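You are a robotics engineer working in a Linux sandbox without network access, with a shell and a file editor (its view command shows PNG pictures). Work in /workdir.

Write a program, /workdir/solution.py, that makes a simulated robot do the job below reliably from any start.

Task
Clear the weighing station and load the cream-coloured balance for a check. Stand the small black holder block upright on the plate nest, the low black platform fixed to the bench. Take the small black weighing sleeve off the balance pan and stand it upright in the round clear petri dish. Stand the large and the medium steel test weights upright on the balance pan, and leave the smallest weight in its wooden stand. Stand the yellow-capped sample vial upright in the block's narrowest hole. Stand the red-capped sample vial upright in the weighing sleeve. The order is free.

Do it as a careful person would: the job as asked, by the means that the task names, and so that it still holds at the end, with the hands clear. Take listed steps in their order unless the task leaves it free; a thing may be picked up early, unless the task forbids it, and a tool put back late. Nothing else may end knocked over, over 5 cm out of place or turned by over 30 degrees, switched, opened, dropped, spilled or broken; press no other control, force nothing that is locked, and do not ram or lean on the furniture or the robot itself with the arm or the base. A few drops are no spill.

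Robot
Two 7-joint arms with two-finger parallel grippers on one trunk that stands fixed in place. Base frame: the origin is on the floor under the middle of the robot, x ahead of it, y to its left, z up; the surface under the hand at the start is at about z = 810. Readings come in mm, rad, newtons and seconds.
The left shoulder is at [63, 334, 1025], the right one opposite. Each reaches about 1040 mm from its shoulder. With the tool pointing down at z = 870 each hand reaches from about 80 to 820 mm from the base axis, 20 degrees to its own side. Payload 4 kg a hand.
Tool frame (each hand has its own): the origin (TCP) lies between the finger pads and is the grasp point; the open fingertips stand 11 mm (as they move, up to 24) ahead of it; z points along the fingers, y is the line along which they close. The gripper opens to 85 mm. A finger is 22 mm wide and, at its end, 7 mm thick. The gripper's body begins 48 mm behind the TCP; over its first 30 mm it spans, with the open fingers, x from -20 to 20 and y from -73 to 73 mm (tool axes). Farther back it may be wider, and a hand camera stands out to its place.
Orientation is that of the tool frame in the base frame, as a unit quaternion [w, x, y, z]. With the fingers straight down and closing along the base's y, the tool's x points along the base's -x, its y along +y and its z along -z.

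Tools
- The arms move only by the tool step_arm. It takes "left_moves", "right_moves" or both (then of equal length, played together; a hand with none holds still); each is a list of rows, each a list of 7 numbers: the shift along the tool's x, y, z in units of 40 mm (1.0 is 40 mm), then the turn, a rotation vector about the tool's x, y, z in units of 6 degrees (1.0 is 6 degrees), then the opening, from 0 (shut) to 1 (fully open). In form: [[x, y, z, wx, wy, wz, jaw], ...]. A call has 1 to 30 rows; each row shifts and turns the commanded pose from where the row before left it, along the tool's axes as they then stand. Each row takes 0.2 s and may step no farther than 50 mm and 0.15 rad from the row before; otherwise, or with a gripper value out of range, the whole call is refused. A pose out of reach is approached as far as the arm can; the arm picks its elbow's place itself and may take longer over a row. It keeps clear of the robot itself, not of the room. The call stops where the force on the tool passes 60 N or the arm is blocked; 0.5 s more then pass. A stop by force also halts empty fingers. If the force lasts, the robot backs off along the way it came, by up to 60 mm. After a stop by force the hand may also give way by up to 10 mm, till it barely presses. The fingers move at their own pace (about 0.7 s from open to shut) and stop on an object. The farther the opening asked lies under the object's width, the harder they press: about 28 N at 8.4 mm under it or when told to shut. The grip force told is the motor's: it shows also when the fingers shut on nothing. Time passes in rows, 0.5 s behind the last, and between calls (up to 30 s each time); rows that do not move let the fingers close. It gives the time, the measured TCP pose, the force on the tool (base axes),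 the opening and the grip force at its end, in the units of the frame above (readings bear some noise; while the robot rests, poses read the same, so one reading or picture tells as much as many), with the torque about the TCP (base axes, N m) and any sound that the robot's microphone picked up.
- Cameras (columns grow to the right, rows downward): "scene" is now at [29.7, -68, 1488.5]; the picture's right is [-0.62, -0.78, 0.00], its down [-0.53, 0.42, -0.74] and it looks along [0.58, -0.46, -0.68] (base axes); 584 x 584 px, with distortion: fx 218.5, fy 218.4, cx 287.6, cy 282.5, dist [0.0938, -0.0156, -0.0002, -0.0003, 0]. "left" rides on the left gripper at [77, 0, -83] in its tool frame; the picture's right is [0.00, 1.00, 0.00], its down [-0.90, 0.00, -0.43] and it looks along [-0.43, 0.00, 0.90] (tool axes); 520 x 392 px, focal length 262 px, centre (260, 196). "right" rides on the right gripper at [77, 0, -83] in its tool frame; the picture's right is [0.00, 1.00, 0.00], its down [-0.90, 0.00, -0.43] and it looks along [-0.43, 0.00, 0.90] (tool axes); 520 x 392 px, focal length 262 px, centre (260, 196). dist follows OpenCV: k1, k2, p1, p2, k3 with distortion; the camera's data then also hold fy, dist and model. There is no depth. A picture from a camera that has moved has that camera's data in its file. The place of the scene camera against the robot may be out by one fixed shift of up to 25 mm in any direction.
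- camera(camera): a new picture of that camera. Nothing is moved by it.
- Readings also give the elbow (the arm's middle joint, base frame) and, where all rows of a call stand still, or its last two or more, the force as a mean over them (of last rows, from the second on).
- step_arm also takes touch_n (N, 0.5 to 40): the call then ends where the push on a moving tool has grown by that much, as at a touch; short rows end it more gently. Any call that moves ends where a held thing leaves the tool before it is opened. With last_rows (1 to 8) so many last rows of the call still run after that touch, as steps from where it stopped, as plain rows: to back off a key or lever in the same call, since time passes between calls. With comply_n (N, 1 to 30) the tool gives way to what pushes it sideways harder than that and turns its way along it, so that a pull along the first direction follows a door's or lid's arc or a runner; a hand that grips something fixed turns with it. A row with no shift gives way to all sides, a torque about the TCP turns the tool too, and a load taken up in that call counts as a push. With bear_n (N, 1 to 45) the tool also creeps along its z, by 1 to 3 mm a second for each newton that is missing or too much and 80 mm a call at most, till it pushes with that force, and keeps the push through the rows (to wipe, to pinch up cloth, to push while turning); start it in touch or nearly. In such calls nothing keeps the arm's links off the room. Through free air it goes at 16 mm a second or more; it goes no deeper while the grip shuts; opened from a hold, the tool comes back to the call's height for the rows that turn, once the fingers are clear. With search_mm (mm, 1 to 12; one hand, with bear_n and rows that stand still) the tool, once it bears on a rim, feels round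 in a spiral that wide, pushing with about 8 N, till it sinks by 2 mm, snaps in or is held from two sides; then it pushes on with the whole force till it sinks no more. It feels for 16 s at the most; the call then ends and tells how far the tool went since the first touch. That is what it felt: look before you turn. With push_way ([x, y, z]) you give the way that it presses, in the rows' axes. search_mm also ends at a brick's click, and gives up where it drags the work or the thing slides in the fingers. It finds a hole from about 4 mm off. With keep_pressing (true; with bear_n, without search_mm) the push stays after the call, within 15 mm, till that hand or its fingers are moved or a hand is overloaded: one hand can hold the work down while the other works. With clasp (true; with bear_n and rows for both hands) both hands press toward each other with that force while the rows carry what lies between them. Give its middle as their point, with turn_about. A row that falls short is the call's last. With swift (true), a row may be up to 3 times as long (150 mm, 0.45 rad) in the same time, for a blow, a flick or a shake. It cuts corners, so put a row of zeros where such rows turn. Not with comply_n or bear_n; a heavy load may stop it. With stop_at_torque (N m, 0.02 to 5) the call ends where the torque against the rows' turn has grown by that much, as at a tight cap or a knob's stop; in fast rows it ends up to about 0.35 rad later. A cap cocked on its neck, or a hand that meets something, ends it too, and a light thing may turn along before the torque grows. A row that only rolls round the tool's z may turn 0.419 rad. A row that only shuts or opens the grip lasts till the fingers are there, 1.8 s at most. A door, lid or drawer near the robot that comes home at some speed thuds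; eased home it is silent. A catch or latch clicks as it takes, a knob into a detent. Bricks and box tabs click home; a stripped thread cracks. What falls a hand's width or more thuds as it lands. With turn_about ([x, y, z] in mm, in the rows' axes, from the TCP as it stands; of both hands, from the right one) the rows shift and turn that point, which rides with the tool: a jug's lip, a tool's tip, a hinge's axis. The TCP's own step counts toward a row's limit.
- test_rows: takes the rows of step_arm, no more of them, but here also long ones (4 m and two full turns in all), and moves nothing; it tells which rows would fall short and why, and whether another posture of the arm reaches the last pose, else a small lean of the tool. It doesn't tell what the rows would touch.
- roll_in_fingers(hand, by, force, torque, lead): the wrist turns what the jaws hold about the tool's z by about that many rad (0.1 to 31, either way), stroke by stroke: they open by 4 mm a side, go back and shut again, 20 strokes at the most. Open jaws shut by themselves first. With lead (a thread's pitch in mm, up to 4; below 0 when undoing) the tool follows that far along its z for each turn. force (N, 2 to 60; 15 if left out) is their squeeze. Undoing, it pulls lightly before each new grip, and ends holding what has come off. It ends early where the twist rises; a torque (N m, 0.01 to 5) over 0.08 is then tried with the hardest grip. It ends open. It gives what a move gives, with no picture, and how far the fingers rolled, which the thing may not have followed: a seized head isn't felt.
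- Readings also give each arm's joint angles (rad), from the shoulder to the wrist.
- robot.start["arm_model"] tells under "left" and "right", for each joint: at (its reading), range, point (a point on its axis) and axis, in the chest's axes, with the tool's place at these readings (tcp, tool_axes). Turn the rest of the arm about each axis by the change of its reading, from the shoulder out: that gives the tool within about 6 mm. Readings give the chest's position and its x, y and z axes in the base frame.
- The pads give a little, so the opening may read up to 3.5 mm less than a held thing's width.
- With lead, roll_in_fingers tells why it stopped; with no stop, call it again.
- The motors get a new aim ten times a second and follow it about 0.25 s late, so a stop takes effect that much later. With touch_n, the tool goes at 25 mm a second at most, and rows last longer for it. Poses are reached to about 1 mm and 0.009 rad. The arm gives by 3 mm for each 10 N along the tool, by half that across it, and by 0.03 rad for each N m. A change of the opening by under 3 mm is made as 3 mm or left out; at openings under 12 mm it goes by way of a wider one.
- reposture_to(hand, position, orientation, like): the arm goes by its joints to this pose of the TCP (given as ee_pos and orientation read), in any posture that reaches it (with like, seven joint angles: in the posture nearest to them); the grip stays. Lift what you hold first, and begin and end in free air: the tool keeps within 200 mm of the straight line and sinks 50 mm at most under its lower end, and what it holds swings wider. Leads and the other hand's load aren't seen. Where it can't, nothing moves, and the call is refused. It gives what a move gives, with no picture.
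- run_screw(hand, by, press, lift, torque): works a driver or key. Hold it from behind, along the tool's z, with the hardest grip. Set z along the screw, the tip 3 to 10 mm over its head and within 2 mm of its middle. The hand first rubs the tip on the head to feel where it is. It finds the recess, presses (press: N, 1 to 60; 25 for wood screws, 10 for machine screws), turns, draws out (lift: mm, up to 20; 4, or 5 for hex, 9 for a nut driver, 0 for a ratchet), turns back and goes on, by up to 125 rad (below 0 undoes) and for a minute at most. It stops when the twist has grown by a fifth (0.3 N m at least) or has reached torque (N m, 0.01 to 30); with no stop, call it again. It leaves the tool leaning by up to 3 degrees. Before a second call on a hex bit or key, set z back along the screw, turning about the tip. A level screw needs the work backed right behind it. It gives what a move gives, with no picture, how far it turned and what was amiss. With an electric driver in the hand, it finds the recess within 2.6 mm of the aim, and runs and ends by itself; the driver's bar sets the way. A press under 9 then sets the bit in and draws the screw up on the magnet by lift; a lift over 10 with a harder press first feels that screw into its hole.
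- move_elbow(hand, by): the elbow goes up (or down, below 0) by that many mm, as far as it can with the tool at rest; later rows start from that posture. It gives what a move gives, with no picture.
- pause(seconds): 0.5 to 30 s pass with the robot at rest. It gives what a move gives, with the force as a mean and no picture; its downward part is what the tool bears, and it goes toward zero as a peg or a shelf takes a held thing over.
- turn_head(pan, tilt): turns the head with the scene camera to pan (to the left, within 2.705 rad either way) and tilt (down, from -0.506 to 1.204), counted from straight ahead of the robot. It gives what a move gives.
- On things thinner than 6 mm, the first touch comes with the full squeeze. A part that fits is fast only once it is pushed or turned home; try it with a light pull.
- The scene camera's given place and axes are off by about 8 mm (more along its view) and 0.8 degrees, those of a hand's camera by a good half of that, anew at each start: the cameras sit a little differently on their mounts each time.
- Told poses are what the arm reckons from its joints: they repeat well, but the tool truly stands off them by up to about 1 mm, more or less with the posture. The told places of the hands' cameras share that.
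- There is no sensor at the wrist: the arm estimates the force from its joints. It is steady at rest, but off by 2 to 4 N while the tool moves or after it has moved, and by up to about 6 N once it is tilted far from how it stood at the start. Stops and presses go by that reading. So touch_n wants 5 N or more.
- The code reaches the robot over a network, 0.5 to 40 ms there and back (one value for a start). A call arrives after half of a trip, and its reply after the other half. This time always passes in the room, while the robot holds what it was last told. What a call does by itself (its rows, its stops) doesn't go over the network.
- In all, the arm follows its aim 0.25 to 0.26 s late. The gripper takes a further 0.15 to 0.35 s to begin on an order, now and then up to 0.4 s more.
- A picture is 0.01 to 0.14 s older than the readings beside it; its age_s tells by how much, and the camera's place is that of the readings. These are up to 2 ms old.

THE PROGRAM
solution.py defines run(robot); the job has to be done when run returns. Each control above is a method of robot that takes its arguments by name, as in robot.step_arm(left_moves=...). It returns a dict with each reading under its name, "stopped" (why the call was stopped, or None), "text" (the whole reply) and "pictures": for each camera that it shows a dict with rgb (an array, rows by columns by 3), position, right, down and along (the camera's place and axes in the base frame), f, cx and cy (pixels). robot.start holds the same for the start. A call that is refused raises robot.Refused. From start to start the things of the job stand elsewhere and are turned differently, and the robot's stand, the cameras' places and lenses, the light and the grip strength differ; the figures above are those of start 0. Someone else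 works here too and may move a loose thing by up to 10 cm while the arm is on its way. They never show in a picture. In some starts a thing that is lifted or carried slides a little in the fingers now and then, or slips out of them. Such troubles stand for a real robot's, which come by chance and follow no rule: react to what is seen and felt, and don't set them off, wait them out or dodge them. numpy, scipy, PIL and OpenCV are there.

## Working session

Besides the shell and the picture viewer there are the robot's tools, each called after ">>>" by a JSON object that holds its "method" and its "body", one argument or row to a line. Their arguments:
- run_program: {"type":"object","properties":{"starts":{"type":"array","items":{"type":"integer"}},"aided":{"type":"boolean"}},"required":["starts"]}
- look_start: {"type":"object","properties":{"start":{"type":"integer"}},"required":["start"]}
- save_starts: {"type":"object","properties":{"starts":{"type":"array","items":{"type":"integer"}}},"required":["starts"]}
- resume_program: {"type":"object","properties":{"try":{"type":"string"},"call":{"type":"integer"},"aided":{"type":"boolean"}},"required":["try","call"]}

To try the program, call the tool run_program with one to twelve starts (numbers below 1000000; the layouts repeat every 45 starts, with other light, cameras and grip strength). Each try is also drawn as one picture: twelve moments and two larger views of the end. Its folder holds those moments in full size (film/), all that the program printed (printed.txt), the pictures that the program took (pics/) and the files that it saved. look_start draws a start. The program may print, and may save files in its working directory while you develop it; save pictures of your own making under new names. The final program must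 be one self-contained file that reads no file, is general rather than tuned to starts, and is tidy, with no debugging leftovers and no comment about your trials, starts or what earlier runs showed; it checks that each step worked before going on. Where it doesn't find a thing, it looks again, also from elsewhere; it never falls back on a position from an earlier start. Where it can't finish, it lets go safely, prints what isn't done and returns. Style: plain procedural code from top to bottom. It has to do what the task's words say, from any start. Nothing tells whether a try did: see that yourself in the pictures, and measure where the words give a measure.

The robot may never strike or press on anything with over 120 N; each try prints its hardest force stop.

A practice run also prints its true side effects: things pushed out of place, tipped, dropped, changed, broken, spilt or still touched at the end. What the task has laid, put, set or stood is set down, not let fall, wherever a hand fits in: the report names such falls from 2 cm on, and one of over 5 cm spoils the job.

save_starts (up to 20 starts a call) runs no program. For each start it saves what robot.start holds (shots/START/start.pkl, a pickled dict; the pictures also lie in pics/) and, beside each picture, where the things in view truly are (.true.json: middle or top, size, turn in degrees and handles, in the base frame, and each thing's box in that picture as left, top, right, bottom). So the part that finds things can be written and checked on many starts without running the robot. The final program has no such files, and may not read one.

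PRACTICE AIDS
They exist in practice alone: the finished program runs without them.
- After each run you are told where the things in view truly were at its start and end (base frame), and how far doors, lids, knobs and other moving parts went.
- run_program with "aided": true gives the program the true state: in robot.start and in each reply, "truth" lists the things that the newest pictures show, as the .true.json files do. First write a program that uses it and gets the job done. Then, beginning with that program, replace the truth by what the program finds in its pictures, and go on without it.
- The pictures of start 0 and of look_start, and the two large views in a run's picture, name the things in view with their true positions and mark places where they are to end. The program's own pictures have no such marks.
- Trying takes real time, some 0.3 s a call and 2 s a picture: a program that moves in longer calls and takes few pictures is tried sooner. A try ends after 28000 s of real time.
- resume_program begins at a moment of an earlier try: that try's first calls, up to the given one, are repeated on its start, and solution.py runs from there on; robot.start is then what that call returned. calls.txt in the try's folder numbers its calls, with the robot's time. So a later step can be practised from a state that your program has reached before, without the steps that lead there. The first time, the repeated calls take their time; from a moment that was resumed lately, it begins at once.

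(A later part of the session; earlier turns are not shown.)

```bash
cd /workdir; cat src/40_move.py src/50_look.py src/60_see.py
```

```text
# ---------------------------------------------------------------- moving

def tool_frame(hand):
    w, x, y, z = state["reading"][hand + "_orientation"]
    return np.array(state["reading"][hand + "_ee_pos"]), Rotation.from_quat([x, y, z, w]).as_matrix()


def pose_now(hand):
    at, axes = tool_frame(hand)
    heading = np.degrees(np.arctan2(axes[0, 1], -axes[1, 1]))
    heading = state["heading"][hand] + wrap(heading - state["heading"][hand])
    return np.r_[at, heading, np.degrees(np.arctan2(axes[2, 0], -axes[2, 2]))]


def finger_gap(hand):
    return state["reading"][hand + "_finger_gap"]


def load_of(hand):
    """Points around what the hand holds, in the tool frame, or None."""
    return state["held"]["load"] if state["held"] and state["held"]["hand"] == hand else None


def play(hand, rows, **options):
    for first in range(0, len(rows), 30):
        chunk = [[float(value) for value in (*row, state["gap"][hand] / OPEN)] for row in rows[first:first + 30]]
        state["reading"] = state["robot"].step_arm(**{hand + "_moves": chunk}, **options)
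        if state["reading"]["stopped"]:
            return False
    return True


def steer(hand, frames, **options):
    """Take the tool through these frames (place, axes), one in each row."""
    frames = [tool_frame(hand), *frames]
    return play(hand, [np.r_[(end - start) @ axes / 40, np.degrees(Rotation.from_matrix(axes.T @ ahead).as_rotvec()) / 6]
                       for (start, axes), (end, ahead) in zip(frames, frames[1:])], **options)


def move(hand, pose, step=36.0, rest=0, **options):
    """Go straight to the pose; True if the hand got there."""
    poses = [*between(pose_now(hand), pose, step, 7.0)] + [pose] * rest
    went = steer(hand, [(point[:3], axes_of(point[3], point[4])) for point in poses], **options)
    state["heading"][hand] = pose[3] if went else pose_now(hand)[3]
    return went and np.abs(pose_now(hand) - pose).max() < 7


def move_exactly(hand, pose):
    went = move(hand, pose, step=15, rest=2)
    for _ in range(3):
        if went and apart(pose_now(hand), pose) > 0.35:
            went = move(hand, pose, rest=2)
    return went


def set_fingers(hand, gap):
    if gap != state["gap"][hand]:
        state["gap"][hand] = gap
        play(hand, [np.zeros(6)] * 4)


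def still_held(hand):
    """Whether the fingers, once they have had time to shut further, are still kept apart by the load."""
    if state["reading"]["stopped"]:
        play(hand, [np.zeros(6)] * 4)
    return finger_gap(hand) > 5


def wound_up(hand):
    joints = np.array(state["reading"][hand + "_joint angles"])
    plain = posture(hand, pose_now(hand))[2]
    return abs(joints - plain)[[0, 2]].max() > 1.2 or plain[5] > 0.5 and abs(joints - plain)[[4, 6]].max() > 1.6


def straighten_arm(hand):
    """Bring an arm that stands high above the room back to its plain elbow-up posture."""
    pose = pose_now(hand)
    x, y, z, w = Rotation.from_matrix(axes_of(pose[3], pose[4])).as_quat()
    try:
        state["reading"] = state["robot"].reposture_to(hand=hand, position=pose[:3].tolist(), orientation=[w, x, y, z],
                                                       like=posture(hand, pose)[2].tolist())
    except state["robot"].Refused:
        pass


def raise_elbow(hand):
    sunk = posture(hand, pose_now(hand))[0][2] - state["reading"][hand + "_elbow"][2]
    if sunk > 30:
        try:
            state["reading"] = state["robot"].move_elbow(hand=hand, by=float(sunk))
        except state["robot"].Refused:
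            pass


def follow(hand, goal):
    corners = route(hand, pose_now(hand), goal, finger_gap(hand), load_of(hand))
    for pose in corners or []:
        if not move(hand, pose):
            return False
        raise_elbow(hand)
    return corners is not None


def high_pose(hand, direction, radius=500.0, tilt=10.0):
    return np.r_[shoulder(hand)[:2] + turned([radius, 0], direction), HIGH, direction, tilt]


def swing(hand, goal):
    """Go round the shoulder, above everything in the room."""
    start = bearing(hand, pose_now(hand))
    arc = bearing(hand, goal) - start
    for share in np.linspace(0, 1, 2 + int(abs(arc) / 50))[1:-1]:
        move(hand, high_pose(hand, start + share * arc), step=45)
    return move(hand, goal, step=45)


def rise_high(hand):
    for _ in range(4):
        pose = pose_now(hand)
        if pose[2] > HIGH - 15 or follow(hand, high_pose(hand, bearing(hand, pose))):
            return True
        move(hand, shifted(pose_now(hand), up=40), step=10)
    return False


def park(hand):
    if not state["parked"][hand] and rise_high(hand):
        swing(hand, high_pose(hand, 75.0 * SIDE[hand]))
        if wound_up(hand):
            straighten_arm(hand)
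        state["parked"][hand] = True


def travel(hand, goal):
    """Take a hand to a pose by a free path, with the other arm out of the way."""
    park("left" if hand == "right" else "right")
    if state["parked"][hand]:
        state["parked"][hand] = False
        swing(hand, high_pose(hand, bearing(hand, goal)))
    loaded = load_of(hand) is not None
    if (loaded or not wound_up(hand)) and follow(hand, goal):
        return True
    if loaded and not still_held(hand) or not rise_high(hand):
        return False
    straighten_arm(hand)
    return follow(hand, goal)


# ---------------------------------------------------------------- taking pictures

PITCH = np.radians(25.5)
MOUNT_AT = np.array([77.0, 0.0, -83.5])
MOUNT_AXES = np.array([[0, 1, 0], [-np.cos(PITCH), 0, -np.sin(PITCH)], [-np.sin(PITCH), 0, np.cos(PITCH)]]).T


def view_of(hand, picture):
    """A hand camera's picture, with the place of the resting tool when it was taken."""
    at, axes = tool_frame(hand)
    view = dict(hand=hand, rgb=np.asarray(picture["rgb"]), f=picture["f"], centre=np.array([picture["cx"], picture["cy"]]),
                at=at, axes=axes, gap=finger_gap(hand), load=load_of(hand))
    if view["gap"] > OPEN - 0.6 and len(state["finger views"][hand]) < 20:
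        state["finger views"][hand].append(view)
    return view


def look(hand):
    state["reading"] = state["robot"].pause(seconds=0.5)
    return view_of(hand, state["robot"].camera(camera=hand)["pictures"][hand])


def hidden(eyes, points):
    """Whether tall equipment stands between the eyes and the points."""
    start = to_bench(points)
    ray = to_bench(eyes) - start
    ray = np.where(abs(ray) < 1e-6, 1e-6, ray)
    blocked = np.zeros(ray.shape[:-1], bool)
    for x0, x1, y0, y1, bottom, top in FIXTURES[(FIXTURES[:, 5] > 855) & (FIXTURES[:, 2] < 600)]:
        low, high = ([x0 + 2, y0 + 2, bottom] - start) / ray, ([x1 - 2, y1 - 2, top - 3] - start) / ray
        blocked |= np.maximum(np.minimum(low, high).max(-1), 0) < np.minimum(np.maximum(low, high).min(-1), 1)
    return blocked


def viewpoint(point, distance, earlier=()):
    """A hand and a pose from which the camera sees the point well, and not as the `earlier` views did."""
    best = (np.inf, None, None)
    for hand in SIDE:
        swivel, tilt, far = (a.ravel() for a in np.meshgrid(np.arange(-105, 106, 15.0), np.arange(-15, 76, 7.5), [1, 1.25, 1.6]))
        heading = bearing(hand, point) + swivel
        axes = axes_of(heading, tilt)
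        eyes = point - distance * far[:, None] * (axes @ MOUNT_AXES @ unit(np.array([0, -0.1, 1])))
        poses = unwound(hand, np.column_stack([eyes - axes @ MOUNT_AT, heading, tilt]))
        hard = strain(hand, poses)
        cost = (hard / 0.7) ** 2 + ((tilt - 22) / 35) ** 2 + (swivel / 100) ** 2 + 2 * (far - 1)
        cost += 0.8 * state["parked"][hand] + 100 * (hard > 0.85) + 100 * (poses[:, 2] < 905)
        cost += 100 * (clearance(hand, poses, OPEN) < 25)
        for offset in ([0, 0, 0], [7, 7, 0], [7, -7, 0], [-7, 7, 0], [-7, -7, 0]):
            cost += 3 * hidden(eyes, point + offset)
        for view in earlier:
            cost += 3 * (np.linalg.norm(unit(eyes - point) - unit(camera_of(view)[0] - point), axis=1) < 0.35)
        if cost.min() < best[0]:
            best = (cost.min(), hand, poses[cost.argmin()])
    return best[1:] if best[0] < 100 else (None, None)


def look_at(point, distance, count=1, earlier=()):
    """Up to `count` views of a point, each from another side."""
    views = []
    for _ in range(count):
        hand, pose = viewpoint(np.asarray(point, float), distance, [*earlier, *views])
        if hand and travel(hand, pose):
            set_fingers(hand, OPEN)
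            views.append(look(hand))
    return views


# ---------------------------------------------------------------- the cameras

# The fingers' edges are rounded, which makes the camera seem to sit off its place by this much.
EDGE_OFFSET = np.array([-0.2, 0.0, 1.0, 0.28, 0.0, 0.0])


def mounted(shift):
    """Place and axes of a hand camera in the tool frame, for a small error of its mount."""
    return MOUNT_AT + MOUNT_AXES @ shift[:3], MOUNT_AXES @ Rotation.from_rotvec(np.radians(shift[3:])).as_matrix()


def camera_of(view):
    at, axes = mounted(state["mount"][view["hand"]])
    return view["at"] + view["axes"] @ at, view["axes"] @ axes


def pixels(view, eye, axes, points):
    seen = (points - eye) @ axes
    return view["centre"] + view["f"] * seen[..., :2] / np.maximum(seen[..., 2:], 1)


def sample(image, uv):
    uv = np.asarray(uv, np.float32)
    return cv2.remap(image, uv[..., 0], uv[..., 1], cv2.INTER_LINEAR)


def finger_edges():
    """Points on the edges of the open fingers, the edges' directions and the sign of their contrast."""
    y, tip, rows = OPEN / 2, 9.5, []
    edges = [((11, y + 1.3, tip - 6), (11, y + 1.3, tip - 35), 16, 1),
             ((11, y + 6.46, tip - 8), (11, y + 6.46, tip - 35), 16, -1),
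             ((11, y + 2.3, tip - 3), (11, y + 5.5, tip - 3), 5, 0),
             ((11, y + 2.3, tip - 37), (11, y + 5.5, tip - 37), 5, 1),
             ((-11, y, tip - 6), (-11, y, tip - 33), 12, -1),
             ((6, y, tip), (-6, y, tip), 6, -1)]
    for side in (-1, 1):
        for start, end, count, sign in edges:
            points = np.linspace(start, end, count) * [1, side, 1]
            rows += [[*point, *unit(points[-1] - points[0]), sign * side] for point in points]
    rows = np.array(rows)
    return rows[:, :3], rows[:, 3:6], rows[:, 6]


def calibrate(hand):
    """Find how the camera sits on its mount from the open fingers in its pictures."""
    views = state["finger views"][hand]
    grey = cv2.GaussianBlur(np.mean([view["rgb"].mean(2) for view in views], 0).astype(np.float32), (0, 0), 0.7)
    points, tangents, signs = finger_edges()

    def seen(shift, offset=0.0):
        return pixels(views[0], *mounted(shift), points + offset)

    def normals(shift):
        return unit(seen(shift, tangents) - seen(shift))[:, ::-1] * [1, -1]

    shift = np.zeros(6)
    grid = np.mgrid[-11:12, -11:12, -16:17:1.5].reshape(3, -1).T
    uv, soft = seen(shift, -(grid @ MOUNT_AXES.T)[:, None]), cv2.GaussianBlur(np.log(grey + 10), (0, 0), 1.2)
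    slope = sample(soft, uv + normals(shift)) - sample(soft, uv - normals(shift))
    shift[:3] = grid[np.tanh(slope * signs / 0.08).sum(1).argmax()]
    for reach in (3, 2, 1.5):
        offsets, normal = np.arange(-reach, reach + 0.01, 0.1), normals(shift)
        uv = seen(shift)[:, None] + normal[:, None] * offsets[:, None]
        rise = sample(grey, uv + 0.7 * normal[:, None]) - sample(grey, uv - 0.7 * normal[:, None])
        rise = cv2.GaussianBlur(np.where(signs[:, None] == 0, abs(rise), rise * signs[:, None]), (0, 0), 3, sigmaY=0.01)
        peak = rise.argmax(1)
        found = uv[np.arange(len(uv)), peak]
        weight = np.clip(rise.max(1) / 20, 0, 1) * (peak > 0) * (peak < len(offsets) - 1)
        shift = least_squares(lambda s: np.r_[weight * ((seen(s) - found) * normal).sum(1), 0.3 * s[3:]],
                              shift, loss="cauchy", f_scale=0.3).x
    state["mount"][hand] = shift + EDGE_OFFSET


def open_area(view):
    """1 where the picture shows the room, 0 where it shows the fingers or what they hold."""
    if "open" not in view:
        eye, axes = mounted(state["mount"][view["hand"]])
        y, tip = view["gap"] / 2, fingertip(view["gap"])
        parts = [((-11.5, 11.5), (y - 0.5, y + 7.5), (tip - 0.5, tip - 40)),
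                 ((-12, 12), (y + 5, y + 13), (tip - 20, tip - 40)),
                 ((-15, 15), (y - 2, y + 20), (tip - 38, tip - 60)),
                 ((-15, 15), (y + 10, y + 33), (tip - 46, tip - 70)),
                 ((-20, 20), (0, 40), (-42, -75))]
        bodies = [np.array(np.meshgrid(*part)).reshape(3, -1).T * [1, side, 1] for part in parts for side in (-1, 1)]
        if view["load"] is not None:
            bodies.append(view["load"] + 0.15 * (view["load"] - view["load"].mean(0)))
        area = np.ones(view["rgb"].shape[:2], np.float32)
        for body in bodies:
            cv2.fillConvexPoly(area, cv2.convexHull(np.round(pixels(view, eye, axes, body)).astype(np.int32)), 0)
        area[:2], area[-2:], area[:, :2], area[:, -2:] = 0, 0, 0, 0
        view["open"] = area
    return view["open"]


def layers_of(view):
    """Brightness, redness and yellowness, all as logarithms, so that light and colour cast matter little."""
    if "layers" not in view:
        red, green, blue = np.moveaxis(np.log(view["rgb"].astype(np.float32) + 25), 2, 0)
        view["layers"] = np.dstack([np.log(view["rgb"].mean(2, dtype=np.float32) + 10),
                                    red - 1.3 * green + 0.3 * blue, 1.5 * green - blue - 0.5 * red])
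    return view["layers"]
```

```bash
cd /workdir; cat src/70_find.py src/80_search.py
```

```text
# ---------------------------------------------------------------- outlines and matching them to pictures

GREY, RED, YELLOW = 0, 1, 2
DARKER, EITHER, LIGHTER, THIN, GLINT, PLAIN = -1, 0, 1, 2, 3, 4


def ring(radius, z, count, layer, inside, centre=(0, 0), arc=180, facing=0, flank=False):
    """Outline rows (x, y, z, normal x, normal y, layer, look of the inner side, breadth, on the flank)."""
    angles = np.radians(facing + arc * ((np.arange(count) + 0.5) * 2 / count - 1))
    return [[centre[0] + radius * c, centre[1] + radius * s, z, c, s, layer, inside, 0, flank]
            for c, s in zip(np.cos(angles), np.sin(angles))]


def edge(start, end, z, count, layer, inside, breadth=0.0):
    """A straight outline with its inner side on the left."""
    dx, dy = unit(np.subtract(end, start))
    return [[*point, z, dy, -dx, layer, inside, breadth, False] for point in np.linspace(start, end, 2 * count + 1)[1::2]]


def box(x0, x1, y0, y1, z, count, layer, inside):
    corners = [(x0, y0), (x1, y0), (x1, y1), (x0, y1), (x0, y0)]
    return [row for start, end in zip(corners, corners[1:]) for row in edge(start, end, z, count, layer, inside)]


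def flanks(radius, low, high, count, layer, inside):
    """The two sides of an upright cylinder that is seen from +x."""
    return [[0, side * radius, z, 0, side, layer, inside, 0, True] for z in np.linspace(low, high, count) for side in (-1, 1)]


def sides(radius, start, end, count, layer, inside, breadth=0.0):
    """The two sides of a cylinder that lies along x and is seen from +z."""
    return (edge((start, -radius), (end, -radius), 0, count, layer, inside, breadth)
            + edge((end, radius), (start, radius), 0, count, layer, inside, breadth))


def hoop(radius, x, outward, count, layer, inside, breadth=0.0, arc=(5, 40)):
    """Two near parts of a circle round that cylinder."""
    return [[x, side * radius * np.sin(angle), radius * np.cos(angle), outward, 0, layer, inside, breadth, False]
            for angle in np.radians(np.linspace(*arc, count)) for side in (-1, 1)]


def vial_outline(colour):
    rows = ring(3.2, 46, 10, colour, DARKER) + ring(6.6, 46, 12, colour, LIGHTER, arc=100, facing=180) + ring(6.6, 40.4, 7, colour, LIGHTER, arc=75)
    return rows + (ring(3.2, 46, 6, GREY, LIGHTER) if colour == RED else ring(6.6, 46, 12, GREY, LIGHTER))


def weight_outline(radius, height):
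    return (ring(0.88 * radius, 0.955 * height, 18, GREY, GLINT, arc=125, facing=180)
            + ring(0.88 * radius, 0.955 * height, 6, GREY, EITHER, arc=55) + ring(0.98 * radius, 0.71 * height, 8, GREY, GLINT, arc=80)
            + ring(radius, 0, 6, GREY, DARKER, arc=80, flank=True) + flanks(radius, 2, 0.5 * height, 4, GREY, DARKER))


def lying_vial_outline(colour):
    return (sides(6.6, 17, 22.5, 4, colour, LIGHTER) + hoop(6.6, 16.5, -1, 3, colour, LIGHTER) + hoop(6.6, 23, 1, 2, colour, LIGHTER)
            + sides(7.3, -19, 2, 5, GREY, LIGHTER) + hoop(7.5, -19, 1, 2, colour, LIGHTER))


def lying_weight_outline(radius, height):
    return (sides(0.85 * radius, -0.5 * height, 0.24 * height, 6, GREY, LIGHTER, 0.35 * radius)
            + hoop(radius, -0.51 * height, -1, 3, GREY, LIGHTER, 1.2) + hoop(radius, 0.255 * height, 1, 3, GREY, LIGHTER, 1.5, (32, 55))
            + sides(0.35 * radius, 0.28 * height, 0.35 * height, 2, GREY, LIGHTER, 2)
            + hoop(0.75 * radius, 0.37 * height, -1, 2, GREY, LIGHTER, 1.5, (35, 55)) + hoop(0.75 * radius, 0.5 * height, 1, 2, GREY, LIGHTER, 1.5))


OUTLINES = {name: np.array(rows, np.float32) for name, rows in {
    "block": (ring(8.0, 51.0, 14, GREY, DARKER, NARROW_HOLE) + ring(10.8, 51.0, 16, GREY, DARKER, (7.5, -7.2))
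              + ring(4.1, 51.0, 8, GREY, DARKER, (14.0, 14.8)) + ring(4.1, 51.0, 8, GREY, DARKER, (-12.7, -13.4))
              + box(-22.8, 22.8, -25.3, 25.3, 52.0, 6, GREY, EITHER)),
    "sleeve": (ring(8.6, 21.2, 24, GREY, DARKER) + ring(12.3, 0.5, 12, GREY, EITHER, arc=110)
               + flanks(9.75, 8, 18, 3, GREY, DARKER)),
    "filled sleeve": (ring(8.2, 22, 10, GREY, LIGHTER, arc=60) + ring(12.3, 0.5, 12, GREY, EITHER, arc=100)
                      + flanks(9.75, 6, 20, 5, GREY, DARKER)),
    "large weight": weight_outline(11, 39),
    "medium weight": weight_outline(9, 30),
    "yellow vial": vial_outline(YELLOW),
    "red vial": vial_outline(RED),
    "lying sleeve": (sides(9.75, -6.5, 11, 5, GREY, DARKER) + sides(12.3, -10.5, -8.5, 3, GREY, DARKER) + sides(5.5, -5, 9, 3, GREY, LIGHTER, 3)
                     + hoop(9.75, 11, 1, 3, GREY, EITHER, arc=(10, 65)) + hoop(12.3, -11, -1, 3, GREY, EITHER, arc=(10, 65))
                     + hoop(11.8, -8.2, 1, 3, GREY, DARKER, arc=(72, 88)) + hoop(9.75, 2, 1, 5, GREY, PLAIN, 4, (5, 60))),
    "lying large weight": lying_weight_outline(11, 39),
    "lying medium weight": lying_weight_outline(9, 30),
    "lying yellow vial": lying_vial_outline(YELLOW),
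    "lying red vial": lying_vial_outline(RED),
    "dish": ring(43.4, 13.4, 32, GREY, THIN) + ring(44.0, 4.0, 16, GREY, THIN),
    "bench": (box(109, 214, -295, -190, BENCH_Z, 5, YELLOW, LIGHTER) + box(118, 205, -286, -199, BENCH_Z, 5, YELLOW, DARKER)
              + box(255.5, 335.5, 431, 495, PAN_Z, 4, GREY, DARKER)
              + edge((226, 397), (360, 397), 856, 8, GREY, LIGHTER) + edge((360, 531), (226, 531), 856, 8, GREY, LIGHTER)
              + ring(6, NEST_Z, 6, GREY, LIGHTER, (14, 14)) + ring(6, NEST_Z, 6, GREY, LIGHTER, (-14, -14))),
}.items()}
ROUND = [name for name in OUTLINES if name not in ("block", "bench") and "lying" not in name]
AXIS_HEIGHT = {"lying " + name: min(shape["radius"], 11.3) for name, shape in SHAPES.items() if name not in ("block", "dish")}


def outline_axes(name, turns, rays):
    """The outline's axes at each place; that of a round thing is turned about its own axis to face the camera."""
    x = unit(rays * [1, 1, 0]) if name in ROUND else axes_of(turns, 0)[..., 0]
    z = unit(rays - x * (rays * x).sum(1, keepdims=True)) if name in AXIS_HEIGHT else 0 * x + [0, 0, 1]
    return np.stack([x, np.cross(z, x), z], -1)


def match(views, name, places, spread=0.0, masked=True):
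    """How well the outline fits the pictures at each place (x, y, z, turn): about 0 for not at all, 1 at best."""
    outline = OUTLINES[name]
    layer, inside, breadth, flank = outline[:, 5:].T
    count, places = len(outline), places + [0, 0, AXIS_HEIGHT.get(name, 0), 0]
    total, support = np.zeros(len(places)), np.zeros(len(places))
    for view in views:
        eye, axes = camera_of(view)
        tops = places[:, :3] + [0, 0, outline[:, 2].max()]
        depth = (tops - eye) @ axes[:, 2]
        rows = np.arange(len(places))
        if name != "bench":
            uv = pixels(view, eye, axes, tops)
            rows = rows[(depth > 60) & (abs(uv - view["centre"]) < view["centre"] + 10).all(1)]
            rows = rows[~hidden(eye, tops[rows])]
        else:
            depth = np.full(len(places), 1.15 * (eye[2] - BENCH_Z))
        if not len(rows):
            continue
        blur = np.clip(0.55 * spread * view["f"] / np.median(depth[rows]), 0.5, 4)
        layers = cv2.GaussianBlur(layers_of(view), (0, 0), blur)
        for chunk in np.array_split(rows, 1 + len(rows) // 1000):
            ray = eye - places[chunk, :3]
            basis = (axes.T @ outline_axes(name, places[chunk, 3], ray)).astype(np.float32)
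            middle = basis @ outline[:, :3].T - (ray @ axes)[:, :, None].astype(np.float32)
            reach = np.maximum(spread, 1.2 * depth[chunk] / view["f"]).astype(np.float32)
            outward = basis[:, :, :2] @ outline[:, 3:5].T * np.maximum(reach[:, None, None], breadth)
            seen = np.concatenate([middle - outward, middle + outward, middle], 2)
            u, v = (np.float32(view["centre"][i]) + np.float32(view["f"]) * seen[:, i] / np.maximum(seen[:, 2], 1) for i in (0, 1))
            values = cv2.remap(layers, u, v, cv2.INTER_LINEAR)[:, np.arange(3 * count), np.tile(layer, 3).astype(int)]
            inner, outer, on = values[:, :count], values[:, count:2 * count], values[:, 2 * count:]
            step = np.select([inside == THIN, inside == GLINT, inside == EITHER, inside == PLAIN],
                             [3 * abs(on - (inner + outer) / 2) - abs(inner - outer) / 2, np.maximum(inner, on) - outer,
                              abs(inner - outer), 0.06 - abs(inner - on) - abs(outer - on)],
                             inside * (inner - outer))
            area = open_area(view) if masked else np.ones_like(open_area(view))
            free = cv2.remap(area, u[:, count:2 * count].copy(), v[:, count:2 * count].copy(), cv2.INTER_NEAREST)
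            slant = np.clip((np.hypot(ray[:, 0], ray[:, 1]) / abs(ray[:, 2]) - 0.1) / 0.25, 0, 1)
            shown = free * np.where(flank, slant[:, None], 1)
            total[chunk] += (shown * step / (abs(step) + 0.2)).sum(1) / count
            support[chunk] += shown.sum(1) / count
    return total / (support + 0.25)


def climb(views, name, place, steps, masked=True):
    """Improve a place by trying its neighbours at ever smaller distances; `steps` are the first ones."""
    steps = np.array(steps, float)
    offsets = np.array(np.meshgrid(*[[-2, -1, 0, 1, 2] if step else [0] for step in steps])).reshape(4, -1).T
    while True:
        places = place + offsets * steps
        scores = match(views, name, places, 0.8 * steps[0], masked)
        place = places[scores.argmax()]
        if steps[0] < 0.15:
            return place, scores.max()
        steps /= 2


def best_near(views, name, place, reach, masked=True):
    """The best place within `reach` of the given one, and its score."""
    offsets = np.arange(-reach, reach + 0.1, 1.0)
    turns = [0] if name in ROUND else np.arange(-9, 10, 3.0)
    places = place + np.array(np.meshgrid(offsets, offsets, [0], turns)).reshape(4, -1).T
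    best = places[match(views, name, places, 0.8, masked).argmax()]
    return climb(views, name, best, [0.5, 0.5, 0, 0 if name in ROUND else 1.5], masked)


def find_tape(views):
    """The middle and the turn of the square of yellow tape, from a plan of the bench top."""
    x, y = np.meshgrid(np.arange(0, 1600, 3.0), np.arange(-1400, 1400, 3.0))
    floor = np.dstack([x, y, np.full_like(x, BENCH_Z)])
    total, support = 0, 0.3
    for view in views:
        uv = pixels(view, *camera_of(view), floor)
        yellow = cv2.morphologyEx(cv2.GaussianBlur(layers_of(view)[..., YELLOW], (0, 0), 0.8), cv2.MORPH_TOPHAT, np.ones((15, 15)))
        free = sample(open_area(view), uv)
        total, support = total + free * np.minimum(sample(yellow, uv), 0.35), support + free
    plan, best = (total / support).astype(np.float32), (-np.inf, None)
    cells = np.dstack(np.meshgrid(*[np.arange(-90, 91, 3.0)] * 2))
    for turn in np.arange(0, 90, 3.0):
        out = abs(abs(turned(cells, -turn)).max(-1) - 48)
        kernel = (out < 4) / (out < 4).sum() - (abs(out - 12) < 4) / (abs(out - 12) < 4).sum()
        _, score, _, (column, row) = cv2.minMaxLoc(cv2.filter2D(plan, -1, kernel))
        if score > best[0]:
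            best = (score, np.array([x[row, column], y[row, column], turn]))
    return best[1]


def fit_bench(views):
    """The bench frame (x, y, turn) that fits the pictures best, and its score."""
    tape = find_tape(views)
    turns = (tape[2] + np.arange(0, 360, 90)[:, None] + np.arange(-5, 5.1, 0.4)).ravel()
    places = np.array([[*(tape[:2] - turned([161.5, -242.5], turn)), 0, turn] for turn in turns])
    place, score = climb(views, "bench", places[match(views, "bench", places, 4).argmax()], [2.4, 2.4, 0, 0.3])
    return np.array([place[0], place[1], wrap(place[3])]), score


# ---------------------------------------------------------------- finding the loose things

# The least score at which an outline counts as seen.
LEAST = {"block": 0.25, "dish": 0.18, "large weight": 0.24, "medium weight": 0.24, "sleeve": 0.34, "filled sleeve": 0.38,
         "red vial": 0.2, "yellow vial": 0.18, "lying sleeve": 0.27, "lying large weight": 0.34, "lying medium weight": 0.34,
         "lying red vial": 0.33, "lying yellow vial": 0.33}
RIVAL = {"large weight": "medium weight", "medium weight": "large weight"}

# In the bench frame: the corners of the area searched, points that cover it, and places that are easily hidden.
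WORK_AREA = np.array([[-166, -300], [480, 588]])
SURVEY = [(-70, 500), (-40, 330), (-70, 150), (-40, -60), (130, -130), (300, -80), (340, 110), (150, 100),
          (140, 290), (330, 290), (280, 470), (110, 540)]
NOOKS = [(40, 565), (170, 500), (45, 435), (-80, 500), (30, 150), (-50, 120), (140, 380), (300, 560), (420, 330), (420, 60)]


def middle_of(name, thing):
    return corners_of(name, thing).mean(0)


def outline_of(name, thing):
    vial = state["things"].get("red vial")
    if thing["lying"]:
        return "lying " + name
    if name == "sleeve" and vial and not vial["lying"] and apart(vial["at"], thing["at"]) < 5:
        return "filled sleeve"
    return name


def measure(name, thing, views, reach=7, masked=True):
    """How surely the views show the thing near this place (1 is just enough), and where exactly."""
    outline = outline_of(name, thing)
    place, score = best_near(views, outline, np.r_[thing["at"], thing["turn"]], reach, masked)
    return score / LEAST[outline], dict(thing, at=place[:3], turn=place[3])


def forget(name):
    if name in state["things"]:
        state["lost"][name] = state["things"].pop(name)["at"]


def resting_spots(name, centre, radius, step):
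    """A grid of points around the centre on which the thing could rest."""
    offsets = np.arange(-radius, radius + 0.1, step)
    spots = np.column_stack([a.ravel() for a in np.meshgrid(offsets, offsets)])
    spots = spots[apart(spots, [0, 0]) <= radius] + centre[:2]
    spots = surface_under(spots[((to_bench(spots) > WORK_AREA[0]) & (to_bench(spots) < WORK_AREA[1])).all(1)])
    for other, thing in state["things"].items():
        if "dish" not in (name, other) and other != name:
            spots = spots[apart(spots, thing["at"]) > 0.7 * (SHAPES[name]["radius"] + SHAPES[other]["radius"])]
    return spots[np.isfinite(spots[:, 2])]


def guesses(name, views, centre, radius, lying):
    """The few places around the centre where the thing's outline fits best."""
    outline = "lying " + name if lying else name
    step, turns = (3.0, np.zeros(1)) if outline in ROUND else (4.0, np.arange(0, 360, 15.0))
    spots = resting_spots(name, centre, radius, step)
    if outline not in OUTLINES or not len(spots):
        return []
    scores = np.array([match(views, outline, np.insert(spots, 3, turn, 1), 0.8 * step) for turn in turns])
    found = []
    for _ in range(5):
        row, column = np.unravel_index(scores.argmax(), scores.shape)
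        found.append(dict(at=spots[column], turn=turns[row], lying=lying))
        scores[np.ix_(abs(wrap(turns - turns[row])) < 40, apart(spots, spots[column]) < 15)] = -1
    return found


def judge(name, thing, views, reach):
    """As measure, but a weight may turn out to lie, and is less sure where it looks more like the other one."""
    sureness, thing = measure(name, thing, views, reach)
    if name in RIVAL and not thing["lying"] and sureness < 2:
        options = [measure(name, guess, views, 3) for guess in guesses(name, views, thing["at"], 16, True)[:3]]
        sureness, thing = max([(sureness, thing)] + options, key=lambda option: option[0] + 0.3 * (option[1]["lying"] and option[0] > 1.15))
    if name in RIVAL and RIVAL[name] not in state["things"]:
        sureness -= 2 * max(measure(RIVAL[name], thing, views, 5)[0] - sureness, 0)
    return sureness, thing


def track(name, views, test=measure):
    """Update a standing thing's place from the views, or count it as lost if they don't show it standing there."""
    sureness, thing = test(name, state["things"][name], views, 7)
    if sureness < 1 or thing["lying"]:
        forget(name)
        return False
    state["things"][name] = thing
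    return True


def identify(name, views, centre, radius, postures=(False, True)):
    """Seek a thing around the centre in the views, and take a closer look at what seems to be it."""
    things = state["things"]
    options = [thing for lying in postures for thing in guesses(name, views, centre, radius, lying)]
    if "vial" in name and HOLDERS[name][0] in things:
        options.append(dict(at=seat(name), turn=0.0, lying=False))
    if name == "sleeve" and "red vial" in things:
        options.append(dict(things["red vial"], at=surface_under(things["red vial"]["at"][None])[0]))
    options = sorted((judge(name, thing, views, 3) for thing in options), key=lambda option: -option[0])
    for sureness, thing in options[:2]:
        if sureness > 0.85 and (sureness < 2 or thing["lying"]):
            closer = look_at(middle_of(name, thing), 170, 2)
            sureness, thing = judge(name, thing, closer or views, 7)
        if sureness > 1.15:
            things[name] = thing
            state["lost"].pop(name, None)
            return


def missing():
    return [name for name in SHAPES if name in state["lost"]]


def search_around(point, names):
    views = look_at(point, 260, 2)
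    for name in names:
        identify(name, views, point, 150)
    return views


def survey():
    return [view for x, y in SURVEY for view in look_at(from_bench([x, y, BENCH_Z + 20]), 300)]


def identify_all(views, postures):
    for name in missing():
        identify(name, views, from_bench(WORK_AREA.mean(0)), 560, postures)


def search_nooks():
    for x, y in NOOKS + SURVEY:
        if missing():
            search_around(from_bench([x, y, BENCH_Z + 20]), missing())
    state["lost"].clear()


def find_lost():
    """Look for lost things where they were last, and after their neighbours; then all over the bench and into every nook."""
    sought = []
    while any(name not in sought for name in missing()):
        name = next(name for name in missing() if name not in sought)
        point = state["lost"][name] + [0, 0, 15]
        neighbours = [other for other, thing in state["things"].items() if apart(thing["at"], point) < 140 and other not in sought]
        views = search_around(point, [name])
        for other in neighbours if views else []:
            track(other, views)
        sought.append(name)
    if missing():
        identify_all(survey(), (False, True))
    search_nooks()


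def find_bench():
    """Find the station from above with one hand's camera, and with the other's if that fails."""
    views = []
    for hand in ("right", "left") if state["robot"].start["head pan, tilt"][0] < 0.3 else ("left", "right"):
        state["parked"][hand] = False
        for direction in (45, 5, -35):
            swing(hand, high_pose(hand, direction * SIDE[hand], 620, 40))
            views.append(look(hand))
        calibrate(hand)
        state["bench"], score = fit_bench(views)
        if score > 0.24:
            return True
        park(hand)
    return False


def find_everything():
    views = survey()
    for hand in SIDE:
        calibrate(hand)
    place, _ = climb(views, "bench", np.insert(state["bench"], 2, 0), [1.6, 1.6, 0, 0.2])
    state["bench"] = place[[0, 1, 3]]
    identify_all(views, (False,))
    search_nooks()
```

```bash
cd /workdir; cat src/90_job.py; cat dev/build.sh; cat dev/wrap.py; ls dev
```

```text
# ---------------------------------------------------------------- picking up and setting down

def first_free(hand, pose, offsets, gap):
    """The pose shifted by the first of the offsets (up, back) that leaves the arm some ease and room."""
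    options = np.array([shifted(pose, up, back) for up, back in offsets])
    good = (strain(hand, options) < 0.97) & (clearance(hand, options, gap, load=load_of(hand)) > 7)
    return options[good.argmax() if good.any() else -1]


def headroom(name, thing, pose):
    """How far the hand must rise from the pose for its fingers to be well over the thing."""
    tilt = np.radians(pose[4])
    tips = pose[2] - FINGER_LENGTH * np.cos(tilt) - FINGER_HALF * abs(np.sin(tilt))
    return corners_of(name, thing)[:, 2].max() + 10 - tips


def let_go(hand, gap, rise):
    set_fingers(hand, gap)
    state["held"] = None
    move(hand, shifted(pose_now(hand), rise), step=10)


def pick_up(name, plan):
    """Close in on the thing, looking again on the way, and grip it; True if it is in the hand."""
    hand, pick, planned = plan["hand"], plan["pick"], state["things"][name]
    over, views = headroom(name, planned, pick), []
    start = first_free(hand, pick, [(over + 45, 45), (over + 45, 0), (over + 25, 30), (over + 15, 0), (over, 0)], plan["gap"])
    set_fingers(hand, plan["gap"])
    if not travel(hand, start):
        return False
    for _ in range(2):
        views.append(look(hand))
        if not (planned["lying"] or track(name, views[-1:]) and track(name, views)):
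            return False
        thing = state["things"][name]
        heading = plan["pick"][3] + thing["turn"] - planned["turn"]
        pick = poses_holding(hand, thing["at"], [heading], pick[4], plan["hold"])[0]
        if not move(hand, shifted(pick, over), step=5, rest=1, touch_n=12):
            move(hand, shifted(pose_now(hand), 30), step=10)
            return False
    if not move(hand, pick, step=4, rest=1, touch_n=12):
        move(hand, shifted(pose_now(hand), over), step=10)
        return False
    set_fingers(hand, 0.0)
    if abs(finger_gap(hand) - SHAPES[name]["width"]) > 6:
        let_go(hand, plan["gap"], over)
        return False
    at, axes = tool_frame(hand)
    plan["place_hold"] = (plan["place_hold"] + (thing["at"] - at) @ axes - plan["hold"]) * [1, 0, 1]
    state["held"] = dict(name=name, hand=hand, load=(corners_of(name, thing) - at) @ axes, turn=thing["turn"] - heading)
    del state["things"][name]
    move(hand, shifted(pose_now(hand), 15), step=5)
    return True


def touch_down(hand, level, force=6):
    """Go down toward the level until the load twice meets something at one height."""
    goal, last = shifted(pose_now(hand), level - pose_now(hand)[2]), np.inf
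    for _ in range(5):
        move(hand, goal, step=1.5, touch_n=force)
        height = pose_now(hand)[2]
        if not state["reading"]["stopped"] or last - height < 1.2 or not still_held(hand):
            return
        last = height
        move(hand, shifted(pose_now(hand), 2.5))


def leaning(rim, hold, side, start, end, count):
    """Frames that take a vial from one (lean, aside, up) to another, counted from the pose that stands it on the rim."""
    upright = axes_of(rim[3], rim[4])
    across = side * upright[:, 1]
    to_edge, frames = upright @ hold + 7.5 * across, []
    for lean, aside, up in np.linspace(start, end, count + 1)[1:]:
        roll = Rotation.from_rotvec(np.radians(lean) * np.cross([0, 0, 1], across)).as_matrix()
        frames.append((rim[:3] + to_edge - roll @ to_edge + aside * across + [0, 0, up], roll @ upright))
    return frames


def hook_in(plan, rim):
    """Dip the low edge of a leaning vial into its hole, bring it to the far wall and right it there; True if it went in."""
    hand, hold, lean, short, beyond = plan["hand"], plan["place_hold"], 17, -2.2, 1.2
    asides = rim + np.outer([60, -60], np.r_[axes_of(rim[3], 0)[:, 1], 0, 0])
    side = 1 - 2 * np.argmin(strain(hand, asides) - np.minimum(clearance(hand, asides, finger_gap(hand)), 30) / 30)
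    high = pose_now(hand)[2] - rim[2]
    steer(hand, leaning(rim, hold, side, [0, 0, high], [lean, short, high], 4))
    level = pose_now(hand)[2] - high
    steer(hand, leaning(rim, hold, side, [lean, short, high], [lean, short, -5], 25), touch_n=6)
    up = pose_now(hand)[2] - level
    if up > 1:  # the vial has slid down in the fingers
        plan["place_hold"] = hold - np.array([0, 0, up]) @ axes_of(rim[3], rim[4])
    elif still_held(hand):
        steer(hand, leaning(rim, hold, side, [lean, short, up], [lean, beyond, up - 1], 8))
        if steer(hand, leaning(rim, hold, side, [lean, beyond, up - 1], [0, beyond / 2, -6], 12), touch_n=8) and pose_now(hand)[2] < rim[2] - 3:
            return True
    steer(hand, leaning(rim, hold, side, [lean, 0, up + 3], [0, 0, up + 15], 4))
    return False


def aim_at_holder(name, plan):
    """Look at the holder and at a vial in the fingers, and correct the plan; False if the holder is gone."""
    view = look(plan["hand"])
    if not (still_held(plan["hand"]) and track(HOLDERS[name][0], [view])):
        return False
    if "vial" in name:
        vial = dict(at=view["at"] + view["axes"] @ plan["place_hold"], turn=0.0, lying=False)
        sureness, vial = measure(name, vial, [view], masked=False)
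        if sureness > 1:
            plan["place_hold"] = (vial["at"] - view["at"]) @ view["axes"]
    plan["target"] = seat(name)
    return True


def bring_over(name, plan, depth):
    """Bring the load over its target; the pose at which it should rest there, or None."""
    hand, place = plan["hand"], plan["place"]
    if plan["final"] and name in HOLDERS:
        offsets = [(depth + up, share * (15 + 1.3 * place[4])) for share in (1, 0.7, 0.4) for up in (28, 50, 75)]
        if not (travel(hand, first_free(hand, place, offsets, finger_gap(hand))) and aim_at_holder(name, plan)):
            return None
    place = poses_holding(hand, plan["target"], [place[3]], plan["place_tilt"], plan["place_hold"])[0]
    over = first_free(hand, place, [(depth + 28, 0), (depth + 16, 0)], finger_gap(hand))
    return place if travel(hand, over) and move_exactly(hand, over) and still_held(hand) else None


def lower_load(name, plan):
    """Lower the load onto its target, a vial into its hole; True once it rests there."""
    hand, depth = plan["hand"], HOLDERS[name][2] if plan["final"] and name in HOLDERS else 0
    for back in (0, 0, 0, 2, -2):
        place = bring_over(name, plan, depth)
        if place is None:
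            return False
        if not depth or hook_in(plan, shifted(place, depth, back)):
            touch_down(hand, place[2] - 10)
            if depth and pose_now(hand)[2] > place[2] + 5:
                touch_down(hand, place[2] - 10, 10)
            if not depth or pose_now(hand)[2] < place[2] + 11:
                return still_held(hand)
        if not (still_held(hand) and move(hand, shifted(pose_now(hand), 20), step=4)):
            return False
    return False


def set_down(name, plan):
    """Carry the load to the plan's target, let go once it rests there, and see that it stands."""
    hand = plan["hand"]
    if lower_load(name, plan):
        thing = dict(at=plan["target"], turn=state["held"]["turn"] + plan["place"][3], lying=plan["lying"])
        let_go(hand, plan["gap"], max(headroom(name, thing, pose_now(hand)), 10))
        state["things"][name] = thing
        views = [look(hand)]
        if plan["lying"]:
            forget(name)
        else:
            track(name, views)
        if plan["final"] and name in ("sleeve", "yellow vial"):
            track(HOLDERS[name][0], views)


def carry(name, plan):
    """Move one thing as planned; if it can't be set down there, stand it on a free spot of the bench."""
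    hand, origin = plan["hand"], state["things"][name]["at"]
    state["tries"][name] += 1
    if not pick_up(name, plan):
        state["failed"].append(dict(hand=hand, pose=plan["pick"]))
        forget(name)
        return
    if still_held(hand):
        set_down(name, plan)
    if state["held"] and still_held(hand):
        state["failed"].append(dict(hand=hand, pose=plan["place"]))
        spots = [spot for spot in free_spots(name, pose_now(hand)) if all(apart(spot, at) > 160 for at in state["lost"].values())]
        for spot in spots[:12] + [origin]:
            aside = best_place(name, [dict(plan, final=False)], [spot])
            if np.isfinite(aside["cost"]) and state["held"] and still_held(hand):
                set_down(name, aside)
    if state["held"]:
        if still_held(hand):
            touch_down(hand, BENCH_Z)
            let_go(hand, plan["gap"], 50)
        else:
            let_go(hand, 0.0, 40)
        state["lost"][name] = np.r_[pose_now(hand)[:2], BENCH_Z]


# ---------------------------------------------------------------- the job

def begin(robot):
    """Raise and park both arms, and learn from their first pictures how the hand cameras sit."""
    state.clear()
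    state.update({"robot": robot, "reading": robot.start, "bench": None, "things": {}, "lost": dict.fromkeys(SHAPES),
                  "held": None, "failed": [], "tries": dict.fromkeys(SHAPES, 0), "heading": {}, "gap": dict.fromkeys(SIDE, OPEN),
                  "parked": dict.fromkeys(SIDE, False), "mount": {}, "finger views": {"left": [], "right": []}})
    for hand in SIDE:
        view_of(hand, robot.start["pictures"][hand])
        spin = np.degrees(robot.start[hand + "_joint angles"][6])
        state["heading"][hand] = bearing(hand, tool_frame(hand)[0]) - SIDE[hand] * spin
    for hand in SIDE:
        move(hand, high_pose(hand, bearing(hand, pose_now(hand))))
        look(hand)
        park(hand)
        look(hand)
        calibrate(hand)


def check_work():
    """Look at every thing again from two sides; what isn't where it should be counts as lost."""
    things = state["things"]
    for names in (("dish", "red vial", "sleeve"), ("block", "yellow vial"), ("large weight", "medium weight")):
        placed = [name for name in names if in_place(name)]
        views = look_at(np.mean([middle_of(name, things[name]) for name in placed], 0), 190, 2) if placed else []
        for name in placed if views else []:
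            track(name, views, judge)


def run(robot):
    begin(robot)
    if not find_bench():
        print("Nothing is done: the weighing station was not found.")
        return
    find_everything()
    checked = False
    for _ in range(40):
        name, plan = next_carry()
        if name:
            carry(name, plan)
        elif checked:
            break
        else:
            check_work()
        checked = not name
        find_lost()
    for hand in SIDE:
        park(hand)
    undone = [name + (" is not in its place" if name in state["things"] else " was not found") for name in SHAPES if not in_place(name)]
    print("Not done: " + "; ".join(undone) + "." if undone else "Everything is in its place.")
#!/bin/bash
cd /workdir
if [ "$1" = final ]; then cat src/[1-9]*.py > solution.py
else cat src/[1-9]*.py dev/wrap.py $1 > solution.py; fi
python3 -c "import ast;ast.parse(open('/workdir/solution.py').read())"


# ======================= development wrapper
import pickle, time, traceback, types
LOG = open("log.txt", "w"); SHOTS = []; TRUTH = {}
def fmt(a):
    if isinstance(a, (np.ndarray, list, tuple)) and len(a) and not isinstance(a[0], (str, dict)): return str(np.round(np.array(a, float), 1).tolist()).replace(" ", "")
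    if isinstance(a, (float, np.floating)): return "%.2f" % a
    return str(a)
def note(*a):
    print("## t%.0f p%d" % (state["reading"]["time"], len(SHOTS) - 1), *[fmt(x) for x in a], file=LOG, flush=True)
def spy(robot):
    n = [0]
    def hook(name):
        def call(**k):
            n[0] += 1
            try: r = getattr(robot, name)(**k)
            except robot.Refused as e:
                print(n[0], name, "REFUSED", e, file=LOG, flush=True); raise
            if name == "camera":
                SHOTS.append(dict(call=n[0], truth=r.get("truth"), cam=k["camera"]))
                return r
            if name == "pause": return r
            h = k.get("hand") or ("left" if "left_moves" in k else "right")
            rows = k.get(h + "_moves")
            if rows is None or any(any(x[:6]) for x in rows) or len(rows) > 1 or r["stopped"]:
                extra = [l for l in r["text"].split("\n") if not l.startswith(("time", "left", "right", "chest", "head"))]
                print(n[0], name[:4], h[0], len(rows or []), "t%.1f" % r["time"], fmt(r[h + "_ee_pos"]), "F", fmt(r[h + "_contact_force"]), "gap", r[h + "_finger_gap"], r[h + "_grip_force"],
                      "q", fmt(r[h + "_joint angles"]), (r["stopped"] or "")[:110], " | ".join(l for l in extra if not l.startswith("stopped"))[:200], file=LOG, flush=True)
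            return r
        return call
    return types.SimpleNamespace(start=robot.start, Refused=robot.Refused, **{m: hook(m) for m in ("step_arm", "camera", "pause", "reposture_to", "move_elbow", "test_rows")})
_look = look
def look(hand):
    v = _look(hand); SHOTS[-1].update({k: x for k, x in v.items() if k != "rgb"}); v["truth"] = SHOTS[-1]["truth"]; v["index"] = len(SHOTS) - 1
    SHOTS[-1]["time"] = state["reading"]["time"]; SHOTS[-1]["held"] = state["held"] and state["held"]["name"]
    return v
KEY = {'block': 'vial holder block', 'sleeve': 'weighing sleeve', 'large weight': 'hundred gram test weight', 'medium weight': 'fifty gram test weight', 'red vial': 'sample vial', 'yellow vial': 'sample vial', 'dish': 'petri dish'}
def err(name, thing, views):
    c = [t for t in views[-1].get("truth") or [] if t["name"] == KEY[name]]
    if not c: return ""
    m = middle_of(name, thing); t = min(c, key=lambda t: apart(t.get("centre", t.get("top")), m))
    return "err" + fmt(m[:2] - np.array(t.get("centre", t.get("top"))[:2])) + (" tilt %s" % t["tilt"] if t.get("tilt") else "") + (" dturn %.1f" % wrap(thing["turn"] - t["yaw"]) if name == "block" else "")
def traced(fn, before=None, after=None):
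    f = globals()[fn]
    def g(*a, **k):
        if before: note(">", fn, *before(*a, **k))
        r = f(*a, **k)
        if after: note("<", fn, *after(r, *a, **k))
        return r
    globals()[fn] = g
_measure = measure
def measure(name, thing, views, reach=7, masked=True):
    s, t = _measure(name, thing, views, reach, masked)
    if reach == 7 or s > 0.85 and reach == 3: note("  measure", outline_of(name, t), "views", len(views), "r", reach, "sure", s, "bench", to_bench(t["at"]), "shift", t["at"][:2] - thing["at"][:2], err(name, t, views), "" if masked else "in hand")
    return s, t
track.__defaults__ = (measure,)
traced("carry", lambda n, p: (n, p["hand"], "pick", p["pick"], "place", p["place"], "cost", p["cost"], "final", p["final"], "gap", p["gap"]))
traced("pick_up", None, lambda r, n, p: (r, finger_gap(p["hand"])))
traced("set_down", None, lambda r, n, p: (n, "held", bool(state["held"]), finger_gap(p["hand"])))
traced("touch_down", None, lambda r, h, l, *a: (pose_now(h)[2] - l - 10,))
traced("hook_in", None, lambda r, p, rim: (r, pose_now(p["hand"])[2] - rim[2]))
traced("forget", lambda n: (n,))
traced("identify", None, lambda r, n, *a: (n, n in state["things"]))
traced("fit_bench", None, lambda r, v: r)
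traced("check_work", lambda: ())
traced("straighten_arm", lambda h: (h,))
traced("search_around", lambda p, n: (to_bench(p), n))
_travel, _route = travel, route
def travel(hand, goal):
    r = _travel(hand, goal)
    if not r: note("TRAVEL FAILED", hand, goal, pose_now(hand))
    return r
def route(hand, start, goal, gap, load=None):
    r = _route(hand, start, goal, gap, load)
    if r is None: note("NO ROUTE", hand, start, goal)
    return r
_run = run
def run(robot):
    t = time.time()
    try: _run(spy(robot))
    except Exception: traceback.print_exc(); traceback.print_exc(file=LOG)
    keep = [{k: x for k, x in s.items() if k in ("call", "truth", "hand", "f", "centre", "at", "axes", "gap", "held", "time", "load")} for s in SHOTS]
    pickle.dump(dict(shots=keep, bench=state["bench"], mount=state["mount"], truth0=robot.start.get("truth")), open("shots.pkl", "wb"))
    print("sim %.0f s, cpu %.0f s, %d pictures, tries %s" % (state["reading"]["time"], time.process_time(), len(SHOTS), "".join(map(str, state["tries"].values()))))
aid.py
ba.py
base.py
bias.py
build.sh
crops.py
data.py
exp_base.py
exp_hook.py
exp_ins.py
exp_lay.py
exp_peck.py
exp_sway.py
explore.py
fing.py
fix.py
geo.py
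geofit.py
layouts.py
lg
lt
lyblock.py
lying.py
lyrect.py
lytest.py
mem.py
mont.py
off.py
offplan.py
post.py
poststat.py
rect.py
show.py
sum.sh
trials.sh
wrap.py
```

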